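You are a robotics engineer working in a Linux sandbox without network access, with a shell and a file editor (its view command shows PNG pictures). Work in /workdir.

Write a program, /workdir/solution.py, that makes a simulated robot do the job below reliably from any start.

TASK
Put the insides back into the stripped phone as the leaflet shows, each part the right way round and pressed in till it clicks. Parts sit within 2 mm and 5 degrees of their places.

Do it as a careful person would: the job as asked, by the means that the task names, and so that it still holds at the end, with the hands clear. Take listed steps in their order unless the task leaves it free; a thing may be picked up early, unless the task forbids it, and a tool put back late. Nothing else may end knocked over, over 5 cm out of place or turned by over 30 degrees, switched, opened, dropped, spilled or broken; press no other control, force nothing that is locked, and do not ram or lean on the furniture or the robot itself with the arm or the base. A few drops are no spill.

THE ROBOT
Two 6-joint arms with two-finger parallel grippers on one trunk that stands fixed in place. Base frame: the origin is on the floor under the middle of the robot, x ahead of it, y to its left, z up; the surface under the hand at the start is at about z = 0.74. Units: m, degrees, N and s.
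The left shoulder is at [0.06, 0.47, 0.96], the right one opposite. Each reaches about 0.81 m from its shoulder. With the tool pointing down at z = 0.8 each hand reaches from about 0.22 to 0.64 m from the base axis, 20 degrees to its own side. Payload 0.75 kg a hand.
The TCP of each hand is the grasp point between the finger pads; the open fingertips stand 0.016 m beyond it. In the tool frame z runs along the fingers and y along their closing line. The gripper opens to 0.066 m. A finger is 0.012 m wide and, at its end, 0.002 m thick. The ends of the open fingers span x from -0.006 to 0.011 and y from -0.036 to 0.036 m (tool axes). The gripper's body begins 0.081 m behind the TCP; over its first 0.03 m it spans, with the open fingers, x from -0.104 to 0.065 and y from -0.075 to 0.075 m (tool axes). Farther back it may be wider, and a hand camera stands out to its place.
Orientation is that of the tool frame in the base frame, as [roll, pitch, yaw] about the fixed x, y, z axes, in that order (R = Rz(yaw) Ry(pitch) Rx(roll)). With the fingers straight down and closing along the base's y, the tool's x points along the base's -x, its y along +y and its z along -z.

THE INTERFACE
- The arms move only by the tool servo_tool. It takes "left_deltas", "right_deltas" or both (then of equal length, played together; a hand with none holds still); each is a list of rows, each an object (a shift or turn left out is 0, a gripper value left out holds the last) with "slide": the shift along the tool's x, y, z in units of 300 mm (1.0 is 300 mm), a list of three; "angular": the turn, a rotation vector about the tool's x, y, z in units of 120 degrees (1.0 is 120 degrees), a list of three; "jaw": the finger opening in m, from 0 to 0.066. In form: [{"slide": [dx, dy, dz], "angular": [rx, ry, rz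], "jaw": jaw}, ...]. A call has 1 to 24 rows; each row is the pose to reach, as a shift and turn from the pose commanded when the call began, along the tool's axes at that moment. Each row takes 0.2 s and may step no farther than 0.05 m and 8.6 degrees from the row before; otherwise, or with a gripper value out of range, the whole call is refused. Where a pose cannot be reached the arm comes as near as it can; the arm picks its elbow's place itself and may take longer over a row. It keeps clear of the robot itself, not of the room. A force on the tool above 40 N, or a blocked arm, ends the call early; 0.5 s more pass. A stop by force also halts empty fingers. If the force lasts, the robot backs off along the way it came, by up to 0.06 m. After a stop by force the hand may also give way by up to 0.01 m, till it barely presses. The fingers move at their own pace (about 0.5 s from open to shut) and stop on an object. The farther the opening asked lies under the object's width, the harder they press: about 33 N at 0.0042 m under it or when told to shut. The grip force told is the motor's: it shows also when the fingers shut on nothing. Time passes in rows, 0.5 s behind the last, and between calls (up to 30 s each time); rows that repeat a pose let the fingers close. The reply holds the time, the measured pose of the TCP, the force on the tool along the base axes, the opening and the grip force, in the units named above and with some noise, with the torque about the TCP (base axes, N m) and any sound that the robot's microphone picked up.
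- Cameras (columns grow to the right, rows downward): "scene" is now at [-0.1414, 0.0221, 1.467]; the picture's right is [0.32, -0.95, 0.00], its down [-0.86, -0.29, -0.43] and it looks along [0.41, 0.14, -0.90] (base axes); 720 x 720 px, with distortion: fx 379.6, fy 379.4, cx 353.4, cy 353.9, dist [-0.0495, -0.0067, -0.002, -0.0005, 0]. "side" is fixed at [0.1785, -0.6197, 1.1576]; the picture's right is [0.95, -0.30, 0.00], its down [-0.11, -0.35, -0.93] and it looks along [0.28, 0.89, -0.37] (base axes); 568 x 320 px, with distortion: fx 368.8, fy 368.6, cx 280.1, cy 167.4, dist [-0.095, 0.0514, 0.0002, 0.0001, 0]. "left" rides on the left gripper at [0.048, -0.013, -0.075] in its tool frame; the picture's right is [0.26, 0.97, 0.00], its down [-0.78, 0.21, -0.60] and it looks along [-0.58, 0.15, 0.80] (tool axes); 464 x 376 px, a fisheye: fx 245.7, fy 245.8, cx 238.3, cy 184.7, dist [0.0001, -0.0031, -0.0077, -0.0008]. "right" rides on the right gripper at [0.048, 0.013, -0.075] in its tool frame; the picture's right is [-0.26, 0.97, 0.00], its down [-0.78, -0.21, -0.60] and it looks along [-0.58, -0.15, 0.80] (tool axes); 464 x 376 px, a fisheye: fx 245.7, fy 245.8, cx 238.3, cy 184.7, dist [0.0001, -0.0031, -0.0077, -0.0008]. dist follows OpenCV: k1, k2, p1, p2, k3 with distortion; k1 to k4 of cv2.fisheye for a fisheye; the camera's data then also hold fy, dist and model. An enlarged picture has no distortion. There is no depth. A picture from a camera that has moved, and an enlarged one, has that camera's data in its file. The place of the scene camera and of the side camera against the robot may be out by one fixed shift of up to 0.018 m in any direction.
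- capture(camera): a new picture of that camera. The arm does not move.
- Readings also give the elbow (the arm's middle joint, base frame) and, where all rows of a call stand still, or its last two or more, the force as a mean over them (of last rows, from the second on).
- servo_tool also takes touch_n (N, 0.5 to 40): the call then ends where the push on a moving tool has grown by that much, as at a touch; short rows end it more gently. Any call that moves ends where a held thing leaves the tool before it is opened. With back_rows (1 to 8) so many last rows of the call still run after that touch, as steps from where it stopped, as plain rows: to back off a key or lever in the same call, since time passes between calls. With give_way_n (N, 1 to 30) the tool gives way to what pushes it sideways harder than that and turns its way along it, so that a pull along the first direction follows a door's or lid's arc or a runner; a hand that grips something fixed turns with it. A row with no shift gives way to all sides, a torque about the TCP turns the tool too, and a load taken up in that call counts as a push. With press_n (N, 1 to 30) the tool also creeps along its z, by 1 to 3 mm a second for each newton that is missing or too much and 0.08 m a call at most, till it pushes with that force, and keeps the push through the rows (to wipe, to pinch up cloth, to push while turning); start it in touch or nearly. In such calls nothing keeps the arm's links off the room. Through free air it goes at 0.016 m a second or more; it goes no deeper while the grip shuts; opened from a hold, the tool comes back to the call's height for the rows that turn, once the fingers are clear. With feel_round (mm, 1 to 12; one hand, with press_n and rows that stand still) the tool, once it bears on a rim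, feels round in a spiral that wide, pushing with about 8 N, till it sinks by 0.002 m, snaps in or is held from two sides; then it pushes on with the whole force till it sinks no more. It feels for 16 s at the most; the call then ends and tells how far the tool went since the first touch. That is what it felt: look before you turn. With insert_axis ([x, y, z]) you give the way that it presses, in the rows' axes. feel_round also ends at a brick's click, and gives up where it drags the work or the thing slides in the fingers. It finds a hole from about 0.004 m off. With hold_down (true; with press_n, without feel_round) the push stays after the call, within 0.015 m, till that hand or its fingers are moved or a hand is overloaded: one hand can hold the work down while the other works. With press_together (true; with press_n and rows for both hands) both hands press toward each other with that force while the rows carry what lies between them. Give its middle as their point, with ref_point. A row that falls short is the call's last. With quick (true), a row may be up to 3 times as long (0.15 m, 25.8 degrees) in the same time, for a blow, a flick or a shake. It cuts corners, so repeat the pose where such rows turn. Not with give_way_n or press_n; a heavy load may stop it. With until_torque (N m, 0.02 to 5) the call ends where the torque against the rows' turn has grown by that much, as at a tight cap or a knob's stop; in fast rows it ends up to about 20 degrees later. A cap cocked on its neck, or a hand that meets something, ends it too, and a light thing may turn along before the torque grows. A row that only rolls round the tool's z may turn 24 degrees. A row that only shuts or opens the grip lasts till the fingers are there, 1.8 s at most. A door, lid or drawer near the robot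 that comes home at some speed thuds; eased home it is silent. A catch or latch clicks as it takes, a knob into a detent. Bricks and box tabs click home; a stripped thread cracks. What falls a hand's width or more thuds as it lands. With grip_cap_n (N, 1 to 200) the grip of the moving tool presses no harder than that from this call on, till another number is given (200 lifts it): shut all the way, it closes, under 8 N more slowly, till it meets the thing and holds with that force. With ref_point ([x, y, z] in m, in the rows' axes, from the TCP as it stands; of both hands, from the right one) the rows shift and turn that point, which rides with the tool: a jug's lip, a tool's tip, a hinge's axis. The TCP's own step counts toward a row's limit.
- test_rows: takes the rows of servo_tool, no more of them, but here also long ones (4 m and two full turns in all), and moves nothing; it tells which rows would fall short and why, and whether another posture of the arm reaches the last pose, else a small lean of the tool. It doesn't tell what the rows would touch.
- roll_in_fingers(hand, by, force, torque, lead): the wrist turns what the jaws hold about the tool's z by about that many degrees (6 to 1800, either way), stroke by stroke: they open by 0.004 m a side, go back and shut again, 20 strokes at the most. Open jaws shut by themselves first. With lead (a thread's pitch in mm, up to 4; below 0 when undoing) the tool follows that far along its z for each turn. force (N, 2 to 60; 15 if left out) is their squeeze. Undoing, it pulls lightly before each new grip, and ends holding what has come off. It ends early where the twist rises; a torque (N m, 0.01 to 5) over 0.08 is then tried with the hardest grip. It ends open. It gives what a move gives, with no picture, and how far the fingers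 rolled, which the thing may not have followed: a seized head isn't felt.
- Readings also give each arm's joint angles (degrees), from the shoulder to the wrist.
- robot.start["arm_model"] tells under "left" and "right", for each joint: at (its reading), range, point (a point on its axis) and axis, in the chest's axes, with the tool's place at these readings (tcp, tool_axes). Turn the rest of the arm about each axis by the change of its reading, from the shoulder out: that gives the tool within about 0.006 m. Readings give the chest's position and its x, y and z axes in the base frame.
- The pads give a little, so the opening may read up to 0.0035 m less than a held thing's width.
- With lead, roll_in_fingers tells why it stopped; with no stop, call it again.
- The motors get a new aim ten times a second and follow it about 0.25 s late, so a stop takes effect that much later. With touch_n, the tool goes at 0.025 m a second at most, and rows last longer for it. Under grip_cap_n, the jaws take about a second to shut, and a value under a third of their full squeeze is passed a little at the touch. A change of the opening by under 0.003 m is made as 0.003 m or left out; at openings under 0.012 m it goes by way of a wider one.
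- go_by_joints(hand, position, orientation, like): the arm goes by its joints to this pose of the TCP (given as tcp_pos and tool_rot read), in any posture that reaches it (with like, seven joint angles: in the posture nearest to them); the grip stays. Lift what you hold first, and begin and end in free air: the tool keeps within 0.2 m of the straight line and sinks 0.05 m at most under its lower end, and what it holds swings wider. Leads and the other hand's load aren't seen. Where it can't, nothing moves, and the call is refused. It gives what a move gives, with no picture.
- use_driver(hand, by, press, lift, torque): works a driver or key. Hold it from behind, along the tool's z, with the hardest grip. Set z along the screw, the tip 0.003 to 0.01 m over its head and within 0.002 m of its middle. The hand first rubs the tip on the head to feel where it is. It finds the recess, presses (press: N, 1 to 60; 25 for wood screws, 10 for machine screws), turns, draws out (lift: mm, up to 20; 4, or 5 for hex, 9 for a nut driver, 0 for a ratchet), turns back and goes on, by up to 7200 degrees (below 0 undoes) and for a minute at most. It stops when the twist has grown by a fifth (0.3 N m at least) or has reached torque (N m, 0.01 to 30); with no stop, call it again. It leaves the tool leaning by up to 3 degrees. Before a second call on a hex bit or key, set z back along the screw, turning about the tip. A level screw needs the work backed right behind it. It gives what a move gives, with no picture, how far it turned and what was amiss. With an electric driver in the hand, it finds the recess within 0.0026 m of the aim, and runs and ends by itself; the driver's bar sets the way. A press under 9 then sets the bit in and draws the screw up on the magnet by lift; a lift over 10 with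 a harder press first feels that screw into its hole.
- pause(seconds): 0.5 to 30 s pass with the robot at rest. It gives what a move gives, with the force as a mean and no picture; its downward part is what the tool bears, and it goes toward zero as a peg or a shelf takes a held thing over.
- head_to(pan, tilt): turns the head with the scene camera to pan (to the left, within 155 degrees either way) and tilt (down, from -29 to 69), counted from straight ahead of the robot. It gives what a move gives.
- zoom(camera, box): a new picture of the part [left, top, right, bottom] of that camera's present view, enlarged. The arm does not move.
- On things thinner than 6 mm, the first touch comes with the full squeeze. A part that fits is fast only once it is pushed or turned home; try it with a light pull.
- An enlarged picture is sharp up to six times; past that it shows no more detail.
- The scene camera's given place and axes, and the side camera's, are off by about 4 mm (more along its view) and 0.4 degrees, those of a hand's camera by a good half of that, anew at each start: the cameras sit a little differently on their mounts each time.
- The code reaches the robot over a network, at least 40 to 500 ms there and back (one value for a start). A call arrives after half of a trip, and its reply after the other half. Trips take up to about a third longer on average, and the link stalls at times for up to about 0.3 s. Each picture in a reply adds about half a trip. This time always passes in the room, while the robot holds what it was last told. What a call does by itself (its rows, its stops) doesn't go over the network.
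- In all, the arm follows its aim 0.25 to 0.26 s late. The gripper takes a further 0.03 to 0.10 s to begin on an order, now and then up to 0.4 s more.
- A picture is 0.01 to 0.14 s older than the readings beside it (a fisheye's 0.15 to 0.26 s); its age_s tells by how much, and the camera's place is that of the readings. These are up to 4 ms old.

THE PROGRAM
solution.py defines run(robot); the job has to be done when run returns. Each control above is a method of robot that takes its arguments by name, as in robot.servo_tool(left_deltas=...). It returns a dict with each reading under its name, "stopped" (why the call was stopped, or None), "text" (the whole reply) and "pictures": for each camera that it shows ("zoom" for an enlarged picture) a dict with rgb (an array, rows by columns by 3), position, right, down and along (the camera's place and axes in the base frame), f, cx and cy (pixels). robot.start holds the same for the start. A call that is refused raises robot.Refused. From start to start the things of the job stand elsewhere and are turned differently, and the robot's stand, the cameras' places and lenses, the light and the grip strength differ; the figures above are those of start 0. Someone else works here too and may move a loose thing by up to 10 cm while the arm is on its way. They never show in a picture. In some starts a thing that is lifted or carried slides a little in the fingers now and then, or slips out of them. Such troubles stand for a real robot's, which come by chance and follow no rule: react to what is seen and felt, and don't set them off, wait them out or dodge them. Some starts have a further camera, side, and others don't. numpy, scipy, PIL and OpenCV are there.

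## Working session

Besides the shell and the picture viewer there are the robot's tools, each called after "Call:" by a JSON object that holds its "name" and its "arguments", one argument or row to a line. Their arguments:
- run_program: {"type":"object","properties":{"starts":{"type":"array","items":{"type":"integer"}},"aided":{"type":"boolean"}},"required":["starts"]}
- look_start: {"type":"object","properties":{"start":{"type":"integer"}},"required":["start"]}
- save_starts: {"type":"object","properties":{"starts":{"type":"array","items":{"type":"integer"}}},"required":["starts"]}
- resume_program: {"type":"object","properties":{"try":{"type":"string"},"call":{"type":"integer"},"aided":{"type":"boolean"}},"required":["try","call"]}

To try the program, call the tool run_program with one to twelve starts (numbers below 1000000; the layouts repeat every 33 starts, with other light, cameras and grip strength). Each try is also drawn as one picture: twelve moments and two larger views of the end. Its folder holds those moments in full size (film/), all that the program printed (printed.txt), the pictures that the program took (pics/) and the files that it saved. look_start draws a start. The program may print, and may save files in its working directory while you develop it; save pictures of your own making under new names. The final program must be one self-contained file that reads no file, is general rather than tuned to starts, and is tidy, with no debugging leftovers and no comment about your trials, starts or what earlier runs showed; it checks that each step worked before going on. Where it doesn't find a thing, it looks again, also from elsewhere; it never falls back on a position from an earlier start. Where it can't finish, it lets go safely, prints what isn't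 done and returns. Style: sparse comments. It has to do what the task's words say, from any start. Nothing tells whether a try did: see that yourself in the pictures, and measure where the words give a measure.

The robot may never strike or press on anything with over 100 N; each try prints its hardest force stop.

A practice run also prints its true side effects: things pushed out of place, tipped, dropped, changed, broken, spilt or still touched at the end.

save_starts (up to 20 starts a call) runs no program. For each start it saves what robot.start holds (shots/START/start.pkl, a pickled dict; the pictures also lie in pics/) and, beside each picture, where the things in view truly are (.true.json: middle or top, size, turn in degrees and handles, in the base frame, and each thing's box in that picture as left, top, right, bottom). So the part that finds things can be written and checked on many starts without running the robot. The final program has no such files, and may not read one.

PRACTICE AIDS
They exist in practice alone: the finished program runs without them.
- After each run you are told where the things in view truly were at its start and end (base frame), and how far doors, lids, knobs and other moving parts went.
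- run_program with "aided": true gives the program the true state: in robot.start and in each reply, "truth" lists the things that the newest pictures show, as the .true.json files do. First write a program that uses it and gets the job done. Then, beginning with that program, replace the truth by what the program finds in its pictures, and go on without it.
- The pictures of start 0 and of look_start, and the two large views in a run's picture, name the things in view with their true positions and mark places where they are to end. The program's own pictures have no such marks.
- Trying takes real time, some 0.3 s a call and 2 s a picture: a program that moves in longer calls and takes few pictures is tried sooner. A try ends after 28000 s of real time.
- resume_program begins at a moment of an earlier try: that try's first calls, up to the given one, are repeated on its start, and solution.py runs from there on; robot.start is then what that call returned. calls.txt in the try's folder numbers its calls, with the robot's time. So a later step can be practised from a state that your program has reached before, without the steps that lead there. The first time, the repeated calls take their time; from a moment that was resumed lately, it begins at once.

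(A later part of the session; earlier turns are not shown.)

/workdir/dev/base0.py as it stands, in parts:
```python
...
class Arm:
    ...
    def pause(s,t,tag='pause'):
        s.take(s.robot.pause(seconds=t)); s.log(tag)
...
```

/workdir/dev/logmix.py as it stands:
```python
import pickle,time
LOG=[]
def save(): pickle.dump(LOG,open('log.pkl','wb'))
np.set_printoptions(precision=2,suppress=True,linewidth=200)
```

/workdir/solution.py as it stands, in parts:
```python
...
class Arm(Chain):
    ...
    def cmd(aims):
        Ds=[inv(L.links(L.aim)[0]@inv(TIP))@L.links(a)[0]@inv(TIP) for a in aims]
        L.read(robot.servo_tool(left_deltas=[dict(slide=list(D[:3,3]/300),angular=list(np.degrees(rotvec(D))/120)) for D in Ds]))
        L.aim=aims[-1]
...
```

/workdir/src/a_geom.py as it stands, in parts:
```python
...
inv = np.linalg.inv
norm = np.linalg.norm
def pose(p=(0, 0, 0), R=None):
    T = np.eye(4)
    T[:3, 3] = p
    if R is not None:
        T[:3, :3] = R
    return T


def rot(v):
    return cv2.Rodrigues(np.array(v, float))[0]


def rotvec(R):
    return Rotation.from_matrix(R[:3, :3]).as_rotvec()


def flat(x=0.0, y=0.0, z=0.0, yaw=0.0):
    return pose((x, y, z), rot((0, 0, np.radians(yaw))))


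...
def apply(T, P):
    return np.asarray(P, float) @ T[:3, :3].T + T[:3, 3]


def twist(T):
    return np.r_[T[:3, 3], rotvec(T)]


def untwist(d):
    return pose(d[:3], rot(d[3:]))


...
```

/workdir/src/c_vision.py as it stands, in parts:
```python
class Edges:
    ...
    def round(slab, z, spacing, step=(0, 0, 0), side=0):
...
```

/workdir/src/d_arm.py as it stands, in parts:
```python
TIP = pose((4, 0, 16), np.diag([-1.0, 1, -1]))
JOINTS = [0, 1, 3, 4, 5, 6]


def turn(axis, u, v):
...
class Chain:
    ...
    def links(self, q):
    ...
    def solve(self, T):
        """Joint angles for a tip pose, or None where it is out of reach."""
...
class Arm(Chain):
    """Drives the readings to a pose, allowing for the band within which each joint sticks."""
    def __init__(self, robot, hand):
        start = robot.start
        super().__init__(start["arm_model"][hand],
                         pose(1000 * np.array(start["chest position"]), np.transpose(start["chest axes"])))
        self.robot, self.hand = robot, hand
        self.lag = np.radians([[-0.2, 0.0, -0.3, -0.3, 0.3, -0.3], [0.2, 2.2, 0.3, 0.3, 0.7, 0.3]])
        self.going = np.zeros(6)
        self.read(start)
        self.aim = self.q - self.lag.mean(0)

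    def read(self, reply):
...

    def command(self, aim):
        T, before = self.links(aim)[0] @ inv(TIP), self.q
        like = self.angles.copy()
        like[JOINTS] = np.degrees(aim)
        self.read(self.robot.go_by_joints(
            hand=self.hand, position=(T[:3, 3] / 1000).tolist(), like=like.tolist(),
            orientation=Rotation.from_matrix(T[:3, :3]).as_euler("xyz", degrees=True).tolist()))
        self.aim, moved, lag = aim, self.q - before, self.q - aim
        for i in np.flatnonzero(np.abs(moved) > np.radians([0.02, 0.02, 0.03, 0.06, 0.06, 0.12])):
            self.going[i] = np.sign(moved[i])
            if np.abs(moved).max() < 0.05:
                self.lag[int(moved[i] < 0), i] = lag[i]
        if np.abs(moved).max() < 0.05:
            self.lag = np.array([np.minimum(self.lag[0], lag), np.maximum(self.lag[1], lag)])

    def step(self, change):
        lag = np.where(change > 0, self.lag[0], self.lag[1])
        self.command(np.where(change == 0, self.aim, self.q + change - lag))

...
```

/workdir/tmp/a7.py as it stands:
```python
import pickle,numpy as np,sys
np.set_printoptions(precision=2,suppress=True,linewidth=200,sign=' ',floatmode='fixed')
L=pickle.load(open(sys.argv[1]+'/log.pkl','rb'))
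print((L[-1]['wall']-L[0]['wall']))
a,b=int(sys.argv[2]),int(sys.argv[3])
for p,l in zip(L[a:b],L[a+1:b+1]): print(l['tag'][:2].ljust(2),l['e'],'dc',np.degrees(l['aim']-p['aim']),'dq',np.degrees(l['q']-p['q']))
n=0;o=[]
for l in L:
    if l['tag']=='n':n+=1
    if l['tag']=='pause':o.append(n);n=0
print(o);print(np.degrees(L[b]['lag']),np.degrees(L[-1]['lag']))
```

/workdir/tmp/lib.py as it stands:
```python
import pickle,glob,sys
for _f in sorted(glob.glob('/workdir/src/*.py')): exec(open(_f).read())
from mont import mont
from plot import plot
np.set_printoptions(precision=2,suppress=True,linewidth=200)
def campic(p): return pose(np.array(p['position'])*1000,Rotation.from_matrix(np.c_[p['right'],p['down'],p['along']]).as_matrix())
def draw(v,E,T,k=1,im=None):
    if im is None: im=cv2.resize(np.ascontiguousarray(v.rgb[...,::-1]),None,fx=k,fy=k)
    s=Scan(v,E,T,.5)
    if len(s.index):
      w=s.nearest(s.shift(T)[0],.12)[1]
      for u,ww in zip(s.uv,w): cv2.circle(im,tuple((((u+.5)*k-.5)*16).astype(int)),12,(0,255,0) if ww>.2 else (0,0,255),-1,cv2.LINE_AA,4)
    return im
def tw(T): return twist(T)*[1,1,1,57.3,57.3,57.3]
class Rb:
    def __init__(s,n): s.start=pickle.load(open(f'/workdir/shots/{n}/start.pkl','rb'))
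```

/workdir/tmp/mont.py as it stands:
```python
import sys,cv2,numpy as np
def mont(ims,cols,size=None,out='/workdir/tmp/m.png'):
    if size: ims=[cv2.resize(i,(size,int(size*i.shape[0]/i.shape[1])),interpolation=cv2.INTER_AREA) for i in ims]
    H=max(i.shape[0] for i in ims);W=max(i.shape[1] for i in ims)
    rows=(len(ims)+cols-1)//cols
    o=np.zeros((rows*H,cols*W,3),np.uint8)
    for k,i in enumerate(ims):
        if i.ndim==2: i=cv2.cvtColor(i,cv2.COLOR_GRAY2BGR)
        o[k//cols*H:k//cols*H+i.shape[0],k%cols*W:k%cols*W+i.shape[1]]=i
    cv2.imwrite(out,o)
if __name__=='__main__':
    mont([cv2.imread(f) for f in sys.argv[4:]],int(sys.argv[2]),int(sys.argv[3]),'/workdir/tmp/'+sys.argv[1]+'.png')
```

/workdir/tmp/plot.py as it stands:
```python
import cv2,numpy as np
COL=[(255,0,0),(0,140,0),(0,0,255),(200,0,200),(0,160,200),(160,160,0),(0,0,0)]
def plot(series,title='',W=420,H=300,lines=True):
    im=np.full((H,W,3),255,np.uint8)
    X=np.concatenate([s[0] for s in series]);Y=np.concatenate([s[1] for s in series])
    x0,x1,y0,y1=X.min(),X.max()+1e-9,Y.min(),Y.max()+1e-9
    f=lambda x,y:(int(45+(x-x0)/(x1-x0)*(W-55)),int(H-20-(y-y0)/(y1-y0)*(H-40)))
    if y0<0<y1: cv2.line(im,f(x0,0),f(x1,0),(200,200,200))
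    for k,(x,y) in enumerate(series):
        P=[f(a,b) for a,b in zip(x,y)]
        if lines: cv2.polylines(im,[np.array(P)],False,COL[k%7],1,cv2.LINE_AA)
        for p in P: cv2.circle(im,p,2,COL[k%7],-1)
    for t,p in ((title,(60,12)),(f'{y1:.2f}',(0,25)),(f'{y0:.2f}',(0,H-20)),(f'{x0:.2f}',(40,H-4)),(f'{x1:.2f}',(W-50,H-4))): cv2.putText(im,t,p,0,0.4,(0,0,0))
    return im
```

View /workdir/tmp/m.png

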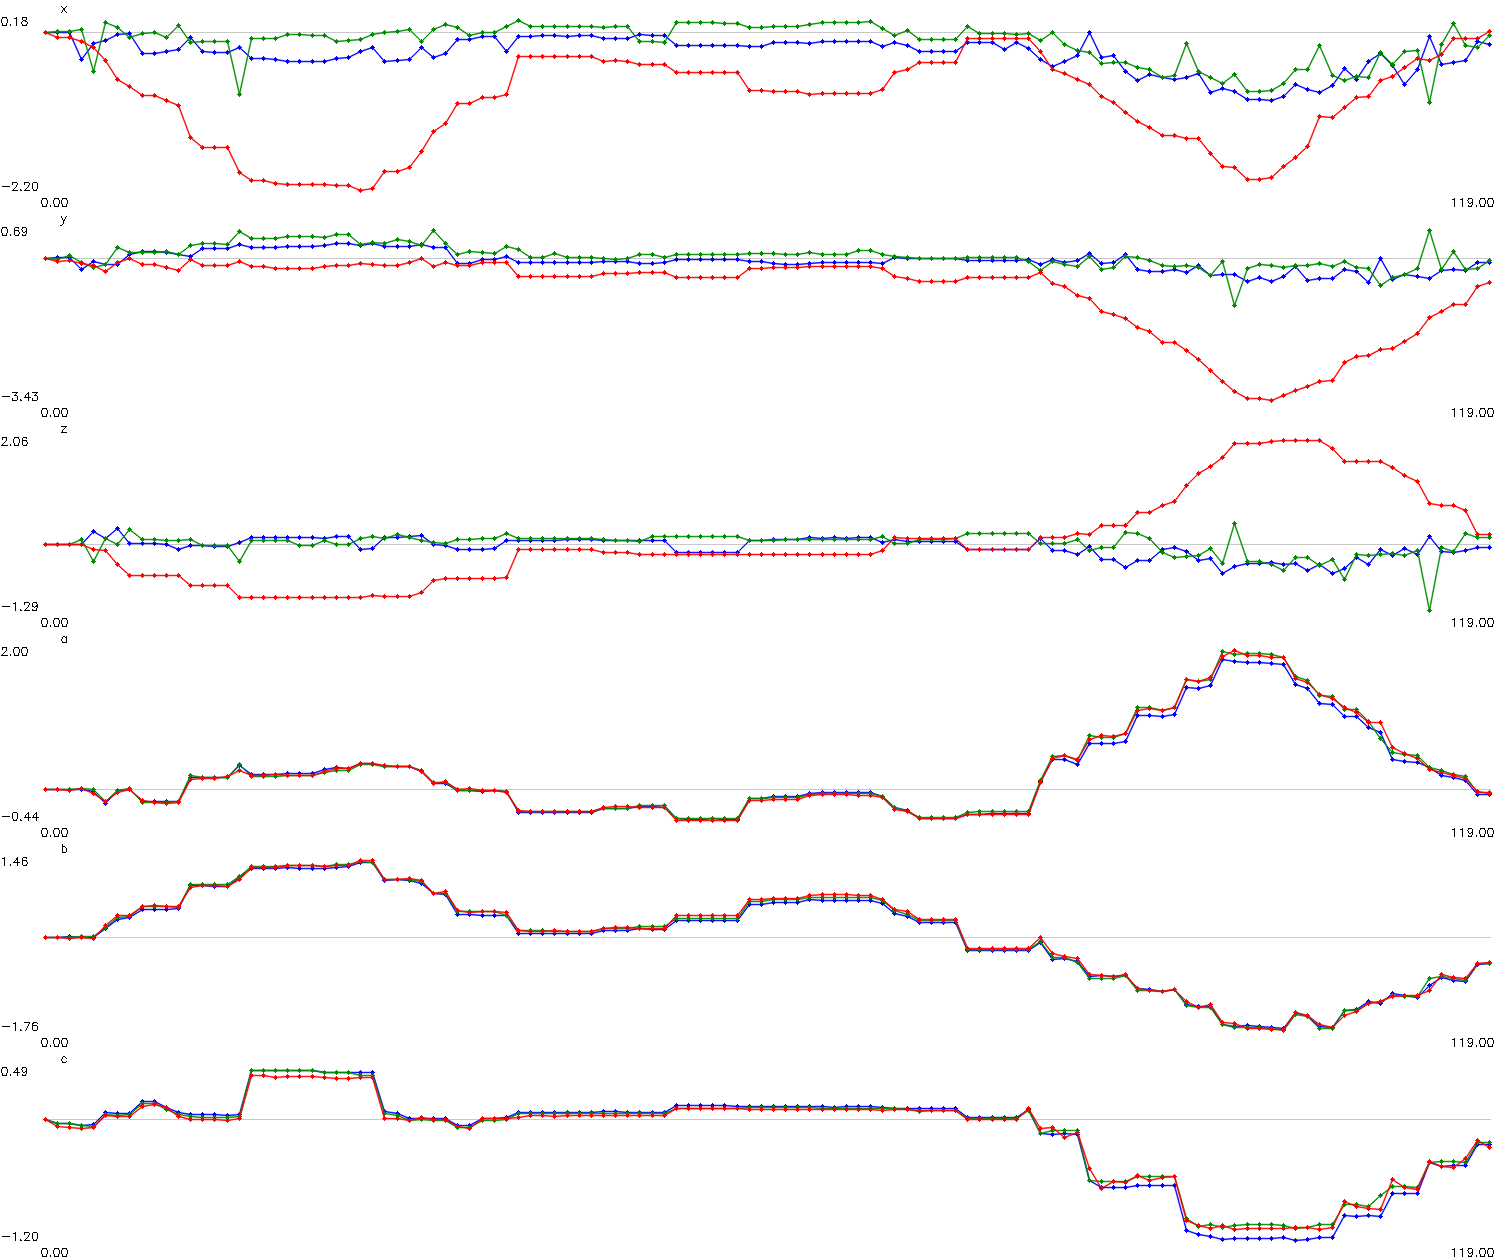

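```bash
cd /workdir && sed -n 5,7p runs/016_start0/calls.txt; cat > dev/e8.py <<'E'
def run(robot):
    L,R=Arm(robot,'left'),Arm(robot,'right')
    R.step(R.solve(flat(330,-350,980))-R.q)
    c=flat(460,130,800)
    def log(tag,A=L,T=c): LOG.append(dict(tag=tag,t=A.reply['t'],q=A.q,tip=A.tip,cmd=A.cmd))
    def gj(G):
        T=G@inv(TIP);L.read(robot.go_by_joints(hand='left',position=(T[:3,3]/1000).tolist(),orientation=Rotation.from_matrix(T[:3,:3]).as_euler('xyz',degrees=True).tolist()));L.cmd=G
    def sv(*Gs):
        Ds=[TIP@inv(L.cmd)@G@inv(TIP) for G in Gs]
        L.read(robot.servo_tool(left_deltas=[dict(slide=list(D[:3,3]/300),angular=list(np.degrees(rotvec(D)).round(9)/120)) for D in Ds]));L.cmd=Gs[-1]
    gj(c);c=flat(0,0,9)@c;gj(c)
    def slow(G): sv(*[L.cmd@untwist(twist(inv(L.cmd)@G)*a) for a in (.5,.75,.9,.97,.99,1)])
    for name,f in (('gj',gj),('sv',sv),('slow',slow)):
        for kind,D in (('tan',flat(4,5,0)),('rad',flat(4,-3,4)),('both',flat(6,2,3)@pose(R=rot((.02,0,.02))))):
            for k in range(12):
                f(c@D);f(c);L.read(robot.pause(seconds=.5));log(name+kind)
    save()
E
cat src/a_geom.py src/d_arm.py dev/logmix.py dev/e8.py > solution.py
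```

```text
5 7.5 s servo_tool
6 7.9 s zoom
7 8.7 s servo_tool
```

Call:
{"name": "run_program", "arguments": {
  "starts": [0],
  "aided": true
}}

```text
start 0: the program ran to its end; ended at 358 s after 327 calls; force stops 0; side effects: none; picture: runs/017_start0/film.png
truly, at the start (base frame, m): main board middle [0.423, 0.318, 0.755], turned -85.0 degrees; charging board middle [0.404, -0.053, 0.755], turned -86.0 degrees; earpiece middle [0.415, 0.403, 0.755], turned -85.0 degrees; front camera middle [0.418, 0.368, 0.756], turned -85.0 degrees; main camera middle [0.344, 0.302, 0.757], turned -85.0 degrees; wide camera middle [0.336, 0.391, 0.756], turned -85.0 degrees; zoom camera middle [0.34, 0.346, 0.756], turned 5.0 degrees; loudspeaker middle [0.324, -0.061, 0.755], turned -86.0 degrees; vibration motor middle [0.327, -0.106, 0.755], turned 4.0 degrees; phone battery middle [0.409, -0.127, 0.755], turned -86.0 degrees; board shield middle [0.502, 0.325, 0.754], turned -85.0 degrees; speaker cover middle [0.33, -0.15, 0.754], turned -86.0 degrees; charging coil middle [0.496, 0.395, 0.754], turned -85.0 degrees; stripped phone frame middle [0.44, 0.13, 0.764], turned -86.0 degrees; short parts rest middle [0.372, -0.103, 0.747], turned -86.0 degrees; long parts rest middle [0.419, 0.354, 0.747], turned -85.0 degrees
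truly, at the end (base frame, m): main board middle [0.423, 0.318, 0.755], turned -85.0 degrees; charging board middle [0.404, -0.053, 0.755], turned -86.0 degrees; earpiece middle [0.415, 0.403, 0.755], turned -85.0 degrees; front camera middle [0.418, 0.368, 0.756], turned -85.0 degrees; main camera middle [0.344, 0.302, 0.757], turned -85.0 degrees; wide camera middle [0.336, 0.391, 0.756], turned -85.0 degrees; zoom camera middle [0.34, 0.346, 0.756], turned 5.0 degrees; loudspeaker middle [0.324, -0.061, 0.755], turned -86.0 degrees; vibration motor middle [0.327, -0.106, 0.755], turned 4.0 degrees; phone battery middle [0.409, -0.127, 0.755], turned -86.0 degrees; board shield middle [0.502, 0.325, 0.754], turned -85.0 degrees; speaker cover middle [0.33, -0.15, 0.754], turned -86.0 degrees; charging coil middle [0.496, 0.395, 0.754], turned -85.0 degrees; stripped phone frame middle [0.44, 0.13, 0.764], turned -86.0 degrees; leaflet middle [0.7, 0.099, 0.871], turned -89.0 degrees; long parts rest middle [0.419, 0.354, 0.747], turned -85.0 degrees
```

```bash
cd /workdir/tmp && cat > a11.py <<'E'
from lib import *
L=pickle.load(open(sys.argv[1]+'/log.pkl','rb'));A=Arm(Rb(0),'left')
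for t in dict.fromkeys(l['tag'] for l in L):
    g=[l for l in L if l['tag']==t][1:]
    e=np.array([tw(inv(l['cmd'])@l['tip']) for l in g]);q=np.degrees([l['q']-A.solve(l['cmd']) for l in g])
    print(t,e.mean(0),e.std(0),q.mean(0),q.std(0))
    print('   ',q[:,0 if 'tan' in t else 2])
E
python3 a11.py ../runs/017_start0
```

```text
gjtan [ -4.05   4.99 -14.13   0.89   1.14  -0.02] [0.16 0.18 0.1  0.01 0.01 0.01] [-0.15  1.06  0.93  0.05 -0.54 -0.2 ] [0.02 0.01 0.01 0.01 0.01 0.03]
    [-0.21 -0.16 -0.12 -0.12 -0.14 -0.16 -0.16 -0.17 -0.16 -0.13 -0.16]
gjrad [ -2.63   3.26 -11.     0.77   0.98  -0.  ] [0.25 0.25 0.31 0.04 0.04 0.01] [-0.11  1.07  0.25  0.05 -0.08 -0.13] [0.01 0.01 0.07 0.01 0.04 0.01]
    [0.25 0.21 0.41 0.24 0.31 0.27 0.28 0.26 0.25 0.13 0.16]
gjboth [ -2.74   3.92 -12.58   1.17   1.1    0.23] [0.38 0.31 0.76 0.04 0.08 0.13] [-0.06  1.38  0.01 -0.19  0.21  0.24] [0.03 0.02 0.16 0.07 0.18 0.14]
    [ 0.07  0.    0.03 -0.03  0.16  0.07 -0.04  0.1   0.26 -0.17 -0.37]
svtan [ -3.27   5.21 -14.5    1.13   1.29  -0.09] [0.89 0.59 1.64 0.04 0.03 0.03] [-0.19  1.4   0.37 -0.04 -0.05 -0.26] [0.06 0.02 0.37 0.02 0.32 0.06]
    [-0.2  -0.25 -0.15 -0.3  -0.19 -0.17 -0.24 -0.13 -0.08 -0.22 -0.18]
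svrad [ -3.85   4.26 -14.02   1.13   1.3   -0.09] [0.82 0.72 1.1  0.09 0.11 0.02] [-0.07  1.39  0.28 -0.04  0.05 -0.14] [0.03 0.01 0.25 0.02 0.12 0.02]
    [ 0.64  0.72  0.29  0.36  0.39  0.23  0.12  0.05 -0.04 -0.09  0.43]
svboth [ -3.1    4.54 -15.1    1.28   1.29   0.25] [0.79 0.48 1.53 0.15 0.13 0.08] [-0.1   1.64  0.04 -0.16  0.13  0.2 ] [0.05 0.14 0.15 0.09 0.13 0.11]
    [ 0.05 -0.04 -0.01 -0.08  0.    0.07  0.31  0.3   0.13 -0.02 -0.25]
slowtan [ -3.65   6.48 -17.33   1.49   1.48  -0.13] [0.29 0.32 0.28 0.02 0.04 0.01] [-0.21  1.72  0.35 -0.21  0.02 -0.26] [0.04 0.01 0.06 0.01 0.04 0.04]
    [-0.18 -0.16 -0.25 -0.16 -0.26 -0.19 -0.2  -0.23 -0.24 -0.15 -0.25]
slowrad [ -3.18   4.53 -15.39   1.38   1.33  -0.13] [0.45 0.4  0.65 0.05 0.06 0.01] [-0.07  1.73 -0.07 -0.22  0.26 -0.12] [0.01 0.01 0.16 0.01 0.11 0.01]
    [ 0.22 -0.24 -0.08  0.13  0.07 -0.28 -0.2   0.01 -0.11 -0.22 -0.14]
slowboth [ -2.31   5.48 -14.86   1.38   1.35   0.3 ] [0.75 0.58 0.85 0.09 0.05 0.09] [-0.22  1.71 -0.14 -0.2   0.36  0.16] [0.07 0.02 0.18 0.07 0.15 0.1 ]
    [-0.06 -0.16  0.14 -0.38  0.14 -0.13 -0.06 -0.07 -0.39 -0.13 -0.41]
```

```bash
cd /workdir
python3 - <<'E'
s=open('src/d_arm.py').read()
a=s.index("    def command(self, aim):")
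s=s[:a]+'''    def command(self, aim, wanted):
        T, before = self.links(aim)[0] @ inv(TIP), self.q
        like = self.angles.copy()
        like[JOINTS] = np.degrees(aim)
        self.read(self.robot.go_by_joints(
            hand=self.hand, position=(T[:3, 3] / 1000).tolist(), like=like.tolist(),
            orientation=Rotation.from_matrix(T[:3, :3]).as_euler("xyz", degrees=True).round(4).tolist()))
        self.aim, moved = aim, self.q - before
        if np.abs(moved).max() < 0.05:
            slid = np.abs(moved) > np.radians([0.012, 0.06, 0.06, 0.06, 0.06, 0.08])
            way = np.sign(np.where(slid, moved, wanted))
            off = (self.q - aim - self.sag + way * self.band) * np.abs(way)
            off = np.where(slid, off, 1.4 * off - way * np.radians([0.02, 0.1, 0.04, 0.04, 0.04, 0.04]))
            self.sag += 0.55 * off
            self.band = np.clip(self.band - 0.15 * way * off, 0.5 * BAND, 2 * BAND)

    def step(self, change):
        self.command(self.q + change - self.sag + np.sign(change) * self.band, change)

    def error(self, T, point):
        return np.r_[apply(T, point) - apply(self.tip, point), np.degrees(rotvec(T @ inv(self.tip)))]

    def nudge(self, T, within, point=(0, 0, 0), fine=True):
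        """One step toward T by the joints that are worth unsticking for it."""
        _, axes, points = self.links(self.q)
        J = np.vstack([np.cross(axes, apply(self.tip, point) - points).T, np.degrees(axes.T)]) / np.c_[within]
        error = self.error(T, point) / within
        fine = fine and np.abs(error[3:]).max() < 1 and abs((self.q - self.aim - self.sag)[1]) < 0.6 * self.band[1]
        scatter = norm(J, axis=0) * np.radians([0.01, 0.05, 0.02, 0.04, 0.03, 0.12])
        best, lowest = np.zeros(6), np.inf
        for code in (1, 4, 5, 16, 17, 20, 21) if fine else range(1, 64):
            free = (code >> np.arange(6)) & 1 > 0
            change = np.zeros(6)
            change[free] = np.linalg.lstsq(J[:, free], error, rcond=None)[0]
            cost = norm(J @ change - error) ** 2 + norm(scatter * free) ** 2
            if cost < lowest:
                best, lowest = change, cost
        if not fine:
            return self.step(best)
        aim = np.where(best, self.q + best - self.sag + np.sign(best) * self.band, self.aim)
        held = self.links(self.aim)[0]
        for _ in range(3):
            now, axes, _ = self.links(aim)
            aim[1::2] += np.linalg.solve(axes[1::2].T, rotvec(held @ inv(now)))
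        self.command(aim, best)
        return True
'''
s=s.replace("""        self.lag = np.radians([[-0.2, 0.0, -0.3, -0.3, 0.3, -0.3], [0.2, 2.2, 0.3, 0.3, 0.7, 0.3]])
        self.going = np.zeros(6)
""","""        self.sag, self.band = np.radians([0, 1.2, 0.25, 0, 0.05, 0]), BAND
""").replace("self.q - self.lag.mean(0)","self.q - self.sag").replace("JOINTS = [0, 1, 3, 4, 5, 6]\n","JOINTS = [0, 1, 3, 4, 5, 6]\nBAND = np.radians([0.15, 0.85, 0.25, 0.13, 0.17, 0.18])\n")
open('src/d_arm.py','w').write(s)
E
cat > dev/e7.py <<'E'
def run(robot):
    L,R=Arm(robot,'left'),Arm(robot,'right')
    def log(A,tag,T): LOG.append(dict(tag=tag,t=A.reply['t'],q=A.q,aim=A.aim,lag=np.array([A.sag,A.band]),e=A.error(T,(0,0,0)),F=A.force,wall=time.time()))
    R.step(R.solve(flat(330,-350,980))-R.q)
    tol=np.array([.15,.15,.25,.8,.8,.3])
    for fine in (True,False):
      rs=np.random.default_rng(0);N=[]
      for c in (flat(420,320,800),flat(440,150,800,-90),flat(470,75,790)):
        L.step(L.solve(c)-L.q);log(L,'far',c)
        L.read(robot.pause(seconds=.5));log(L,'pause',c)
        for k in range(6):
            T=c@flat(*rs.normal(0,[3,3,3,1])) if k%2==0 else T@flat(*rs.normal(0,[.4,.4,.4,.2]))
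            log(L,'new',T)
            for i in range(25):
                if np.all(np.abs(L.error(T,(0,0,0)))<tol): break
                log(L,'f' if L.nudge(T,tol,fine=fine) else 'n',T)
            N.append(i)
      print(fine,N)
    save()
E
cat src/a_geom.py src/d_arm.py dev/logmix.py dev/e7.py > solution.py
```

```text
(no output)
```

Call:
{"name": "run_program", "arguments": {
  "starts": [0],
  "aided": true
}}

```text
start 0: the program ran to its end; ended at 577 s after 737 calls; force stops 0; side effects: none; picture: runs/018_start0/film.png
truly, at the start (base frame, m): main board middle [0.423, 0.318, 0.755], turned -85.0 degrees; charging board middle [0.404, -0.053, 0.755], turned -86.0 degrees; earpiece middle [0.415, 0.403, 0.755], turned -85.0 degrees; front camera middle [0.418, 0.368, 0.756], turned -85.0 degrees; main camera middle [0.344, 0.302, 0.757], turned -85.0 degrees; wide camera middle [0.336, 0.391, 0.756], turned -85.0 degrees; zoom camera middle [0.34, 0.346, 0.756], turned 5.0 degrees; loudspeaker middle [0.324, -0.061, 0.755], turned -86.0 degrees; vibration motor middle [0.327, -0.106, 0.755], turned 4.0 degrees; phone battery middle [0.409, -0.127, 0.755], turned -86.0 degrees; board shield middle [0.502, 0.325, 0.754], turned -85.0 degrees; speaker cover middle [0.33, -0.15, 0.754], turned -86.0 degrees; charging coil middle [0.496, 0.395, 0.754], turned -85.0 degrees; stripped phone frame middle [0.44, 0.13, 0.764], turned -86.0 degrees; short parts rest middle [0.372, -0.103, 0.747], turned -86.0 degrees; long parts rest middle [0.419, 0.354, 0.747], turned -85.0 degrees
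truly, at the end (base frame, m): main board middle [0.423, 0.318, 0.755], turned -85.0 degrees; charging board middle [0.404, -0.053, 0.755], turned -86.0 degrees; earpiece middle [0.415, 0.403, 0.755], turned -85.0 degrees; front camera middle [0.418, 0.368, 0.756], turned -85.0 degrees; main camera middle [0.344, 0.302, 0.757], turned -85.0 degrees; wide camera middle [0.336, 0.391, 0.756], turned -85.0 degrees; zoom camera middle [0.34, 0.346, 0.756], turned 5.0 degrees; loudspeaker middle [0.324, -0.061, 0.755], turned -86.0 degrees; vibration motor middle [0.327, -0.106, 0.755], turned 4.0 degrees; phone battery middle [0.409, -0.127, 0.755], turned -86.0 degrees; board shield middle [0.502, 0.325, 0.754], turned -85.0 degrees; speaker cover middle [0.33, -0.15, 0.754], turned -86.0 degrees; charging coil middle [0.496, 0.395, 0.754], turned -85.0 degrees; stripped phone frame middle [0.44, 0.13, 0.764], turned -86.0 degrees; short parts rest middle [0.372, -0.103, 0.747], turned -86.0 degrees; leaflet middle [0.7, 0.099, 0.871], turned -89.0 degrees
True [24, 9, 24, 2, 4, 1, 24, 24, 24, 7, 4, 24, 24, 24, 24, 24, 20, 24]
False [17, 22, 12, 23, 24, 24, 24, 24, 4, 24, 24, 24, 24, 24, 24, 24, 24, 24]
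```

```bash
cd /workdir && python3 tmp/a7.py runs/018_start0 40 85
```

```text
281.5511918067932
f  [-0.23  0.41  0.27  0.41  0.79  0.05] dc [-0.36 -0.13  0.92  0.02 -0.79 -0.38] dq [-0.05  0.04  0.30  0.01 -0.74 -0.23]
f  [ 0.13 -0.69  0.16  0.39  0.60  0.04] dc [-0.03  0.18 -0.76  0.00  0.59 -0.03] dq [-0.16 -0.02  0.01  0.08  0.20 -0.21]
f  [-0.40 -0.48 -0.24  0.41  0.67  0.05] dc [ 0.33  0.08 -0.08 -0.02  0.00  0.34] dq [ 0.00 -0.01 -0.08 -0.01  0.01  0.01]
f  [-0.20 -0.18 -0.24  0.42  0.66  0.06] dc [ 0.10 -0.75  0.75 -0.01  0.00  0.10] dq [ 0.04 -0.01  0.01  0.02  0.00  0.01]
n  [-0.20  0.12 -0.14  0.41  0.67  0.05] dc [ 0.02  0.61 -0.35  0.02  0.03 -0.26] dq [ 0.05  0.02 -0.02 -0.02 -0.01  0.08]
f  [-0.20  0.12 -0.14  0.41  0.67  0.05] dc [ 0.00 -0.09  0.00 -0.00  0.09  0.00] dq [ 0.00  0.00  0.00  0.00  0.00  0.00]
f  [-0.10  0.32 -0.14  0.42  0.67  0.05] dc [ 0.00 -0.09  0.00 -0.00  0.09  0.00] dq [ 0.03 -0.00  0.00  0.01  0.00  0.01]
f  [-0.08  0.31 -0.14  0.42  0.64  0.05] dc [-0.35 -0.08  0.00  0.02  0.09 -0.36] dq [-0.00  0.01 -0.02  0.01  0.03 -0.01]
f  [ 0.47 -0.32  0.04  0.33  0.49  0.13] dc [-0.05 -0.08  0.00  0.00  0.08 -0.05] dq [-0.05  0.01  0.03 -0.02  0.13 -0.11]
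f  [ 0.26  0.00 -0.05  0.38  0.56  0.13] dc [ 0.35  0.63  0.00 -0.01 -0.64  0.36] dq [ 0.02 -0.01 -0.01  0.03 -0.07  0.00]
f  [ 0.24  0.10 -0.05  0.39  0.59  0.14] dc [-0.35  0.04  0.00  0.02 -0.04 -0.36] dq [ 0.02 -0.01  0.01 -0.01 -0.03  0.01]
f  [-0.60 -0.59 -0.03  0.44  0.73  0.13] dc [-0.14  0.07  0.00  0.01 -0.07 -0.15] dq [-0.14 -0.00  0.01 -0.01 -0.15 -0.11]
f  [-0.39 -0.70 -0.04  0.41  0.68  0.13] dc [ 0.28 -0.58  0.00 -0.01  0.58  0.29] dq [-0.00 -0.00  0.00 -0.00  0.06 -0.00]
f  [-0.17 -0.60 -0.04  0.43  0.62  0.07] dc [ 0.13 -0.00  0.00 -0.01  0.00  0.13] dq [ 0.01 -0.00  0.00  0.05  0.04  0.04]
f  [ 0.44  0.00 -0.05  0.38  0.57  0.14] dc [ 0.10 -0.00  0.00 -0.00  0.00  0.10] dq [ 0.13 -0.01  0.02 -0.03  0.06  0.08]
f  [ 0.01  0.21 -0.04  0.41  0.67  0.15] dc [-0.30  0.58  0.00  0.02 -0.58 -0.31] dq [ 0.01  0.01 -0.02 -0.01 -0.10  0.01]
f  [-0.10  0.21 -0.03  0.43  0.71  0.15] dc [-0.04  0.00  0.00  0.00  0.00 -0.04] dq [-0.00 -0.01  0.02 -0.00 -0.05 -0.00]
f  [-0.41  0.21 -0.32  0.45  0.75  0.14] dc [-0.04 -0.51  0.00  0.00  0.51 -0.04] dq [-0.02 -0.02 -0.04  0.01  0.02 -0.01]
f  [ 0.85 -0.60  0.16  0.37  0.53  0.11] dc [ 0.00 -0.44  0.44  0.00  0.00  0.00] dq [-0.04 -0.02  0.16  0.01  0.10 -0.02]
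n  [ 1.13 -0.04  0.26  0.21  0.59  0.03] dc [ 0.33  0.52 -0.33 -0.02 -0.73  0.48] dq [ 0.18  0.01  0.01 -0.23 -0.01  0.42]
f  [-0.12  0.59 -0.33  0.29  0.76  0.03] dc [-0.28  0.58 -0.43  0.02 -0.15 -0.30] dq [ 0.01  0.02 -0.19  0.01 -0.02  0.00]
n  [ 0.11 -0.53  0.46  0.29  0.71  0.15] dc [-0.08 -0.56  0.71 -0.08  0.31  0.24] dq [-0.14  0.04  0.14  0.02 -0.12 -0.28]
f  [ 0.29 -0.53  0.57  0.29  0.72  0.11] dc [ 0.32  0.20 -0.76 -0.02  0.56  0.34] dq [ 0.01 -0.02  0.06 -0.00 -0.05  0.06]
ne [-0.64 -0.62  0.07  0.29  0.72 -0.04] dc [ 0.00  0.00  0.00  0.00  0.00  0.00] dq [ 0.00  0.00  0.00  0.00  0.00  0.00]
f  [-0.30 -0.54 -0.04  0.23  0.61 -0.01] dc [ 0.13 -0.12  0.00 -0.01  0.12  0.14] dq [ 0.04  0.01 -0.05 -0.02  0.17  0.03]
f  [-0.10 -0.13 -0.24  0.22  0.62 -0.02] dc [ 0.07 -0.00  0.00 -0.00  0.00  0.07] dq [ 0.07 -0.03  0.01 -0.01  0.02  0.09]
ne [ 1.31  2.80  3.37  0.21  0.62  1.13] dc [ 0.00  0.00  0.00  0.00  0.00  0.00] dq [ 0.00  0.00  0.00  0.00  0.00  0.00]
n  [ 0.02  0.60 -0.69 -0.11 -0.20 -0.08] dc [-0.81 -0.08 -0.93  0.01  1.69  0.57] dq [-0.39  0.01 -1.04  0.02  1.92  0.80]
f  [-0.49  0.60 -0.79 -0.08 -0.13 -0.04] dc [-0.06 -0.09  0.82  0.00 -0.73 -0.06] dq [-0.03  0.01 -0.05 -0.00 -0.04 -0.06]
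f  [ 0.49  0.00  0.12 -0.08 -0.15 -0.06] dc [-0.04  0.00  0.22  0.00 -0.23 -0.04] dq [-0.03 -0.04  0.30  0.01 -0.24 -0.02]
f  [ 0.07  0.01  0.13 -0.06 -0.05 -0.05] dc [-0.02  0.13  0.00  0.00 -0.13 -0.02] dq [-0.01  0.00 -0.00 -0.02 -0.10  0.00]
ne [ 0.01  0.56 -0.14 -0.06 -0.05  0.02] dc [ 0.00  0.00  0.00  0.00  0.00  0.00] dq [ 0.00  0.00  0.00  0.00  0.00  0.00]
f  [-0.06 -0.04  0.04 -0.09 -0.13 -0.08] dc [-0.07 -0.70  0.00  0.00  0.70 -0.07] dq [-0.09  0.04 -0.03  0.00  0.07  0.01]
fa [ 0.65 -0.43  0.29 -0.06 -0.10 -0.18] dc [ 18.31  18.22 -31.01  -0.08  13.38 -73.33] dq [ 17.92  16.64 -30.09   0.00  13.39 -73.09]
pa [ 0.55 -0.13  0.08 -0.09 -0.11 -0.12] dc [ 0.00  0.00  0.00  0.00  0.00  0.00] dq [ 0.02  0.05 -0.13 -0.01  0.11 -0.04]
ne [ 0.83 -2.84 -2.15 -0.09 -0.11 -1.04] dc [ 0.00  0.00  0.00  0.00  0.00  0.00] dq [ 0.00  0.00  0.00  0.00  0.00  0.00]
n  [-0.80 -0.37 -1.30  0.53  0.55 -0.31] dc [ 0.21 -0.84  1.23  0.07 -1.89 -0.72] dq [ 0.08 -0.03  0.23  0.05 -1.10 -0.67]
n  [ 0.79  0.31  0.92  0.79  0.47 -0.05] dc [ 0.06 -0.03  0.21  0.05 -0.26 -0.17] dq [ 0.07  0.00  0.48  0.28 -0.59 -0.33]
f  [ 0.19 -0.71  0.91  0.74  0.40  0.29] dc [-0.52  0.15 -0.92  0.02  0.77 -0.53] dq [-0.13  0.02 -0.03  0.00  0.10 -0.47]
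f  [-0.52  0.01 -0.59  0.78  0.41  0.28] dc [ 0.44  0.09 -0.23 -0.02  0.14  0.45] dq [-0.00  0.01 -0.35  0.03  0.31 -0.01]
f  [-0.04  1.01 -0.68  0.84  0.50  0.30] dc [ 0.05 -0.23  0.90 -0.00 -0.67  0.05] dq [ 0.13 -0.03  0.04 -0.02 -0.12  0.12]
n  [ 0.43 -0.73  1.10  0.71  0.33  0.18] dc [-0.47 -0.01  0.14  0.11  0.30  0.16] dq [-0.12  0.05  0.29  0.01 -0.13 -0.02]
f  [ 0.96 -0.23  0.30  0.67  0.29 -0.22] dc [ 0.42  0.46 -1.01 -0.02  0.54  0.43] dq [ 0.08 -0.05 -0.08 -0.01  0.19  0.49]
f  [ 0.25 -0.33  0.90  0.67  0.27 -0.21] dc [-0.42  0.62 -0.02  0.02 -0.59 -0.43] dq [-0.07  0.15 -0.15  0.01  0.01 -0.09]
n  [ 0.35  0.18  0.71  0.68  0.30 -0.13] dc [ 0.39 -0.89 -0.22  0.02  0.74 -0.20] dq [ 0.06  0.01 -0.05 -0.02  0.02 -0.02]
[0, 10, 39, 44, 124, 129]
[[-0.04  1.16  0.54  0.09 -0.23 -0.06]
 [ 0.18  0.86  0.46  0.07  0.32  0.23]] [[ 0.09  1.18  0.20  0.08  0.17 -0.25]
 [ 0.08  0.42  0.25  0.07  0.18  0.15]]
```

```bash
cd /workdir && sed -n '/^def build/,$p' tmp/ba_parts.py | head -40; python3 - <<'E'
import pickle,numpy as np
L=pickle.load(open('/workdir/runs/008_start0/log.pkl','rb'))+pickle.load(open('/workdir/runs/009_start0/log.pkl','rb'))
for l in [l for l in L if 'pic' in l and l['box']][::14]:
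    p=l['pic'];b=np.array(l['box'],float)
    uv=(np.array([[b[0],b[1]],[b[2],b[1]],[b[2],b[3]],[b[0],b[3]]])-[238.3,184.7])/245.7
    r=np.hypot(*uv.T);x=uv*(np.tan(r)/r)[:,None]*p['f']+[p['cx'],p['cy']]
    print(l['cam'],l['box'],p['f'],x.min(0).round(),x.max(0).round())
E
```

```text
left [100, 0, 404, 174] 240.8 [ 3. 98.] [456. 372.]
left [147, 0, 382, 193] 337.3 [ 1. 42.] [458. 429.]
left [204, 77, 284, 151] 1319.3 [-0.  9.] [464. 452.]
left [110, 10, 370, 250] 313.8 [ 2. 31.] [461. 436.]
left [157, 80, 319, 190] 634.1 [-0. 75.] [464. 389.]
right [100, 0, 370, 200] 287.9 [ 4. 67.] [460. 402.]
right [201, 80, 275, 190] 967.0 [75. -0.] [388. 464.]
left [184, 180, 263, 240] 1402.7 [-1. 55.] [464. 409.]
left [189, 183, 248, 228] 1731.0 [19. 69.] [444. 394.]
left [184, 195, 233, 229] 1731.0 [ 54. 108.] [410. 356.]
right [212, 153, 314, 236] 1073.8 [-0. 42.] [464. 421.]
right [210, 161, 311, 239] 1085.9 [-0. 52.] [464. 412.]
```

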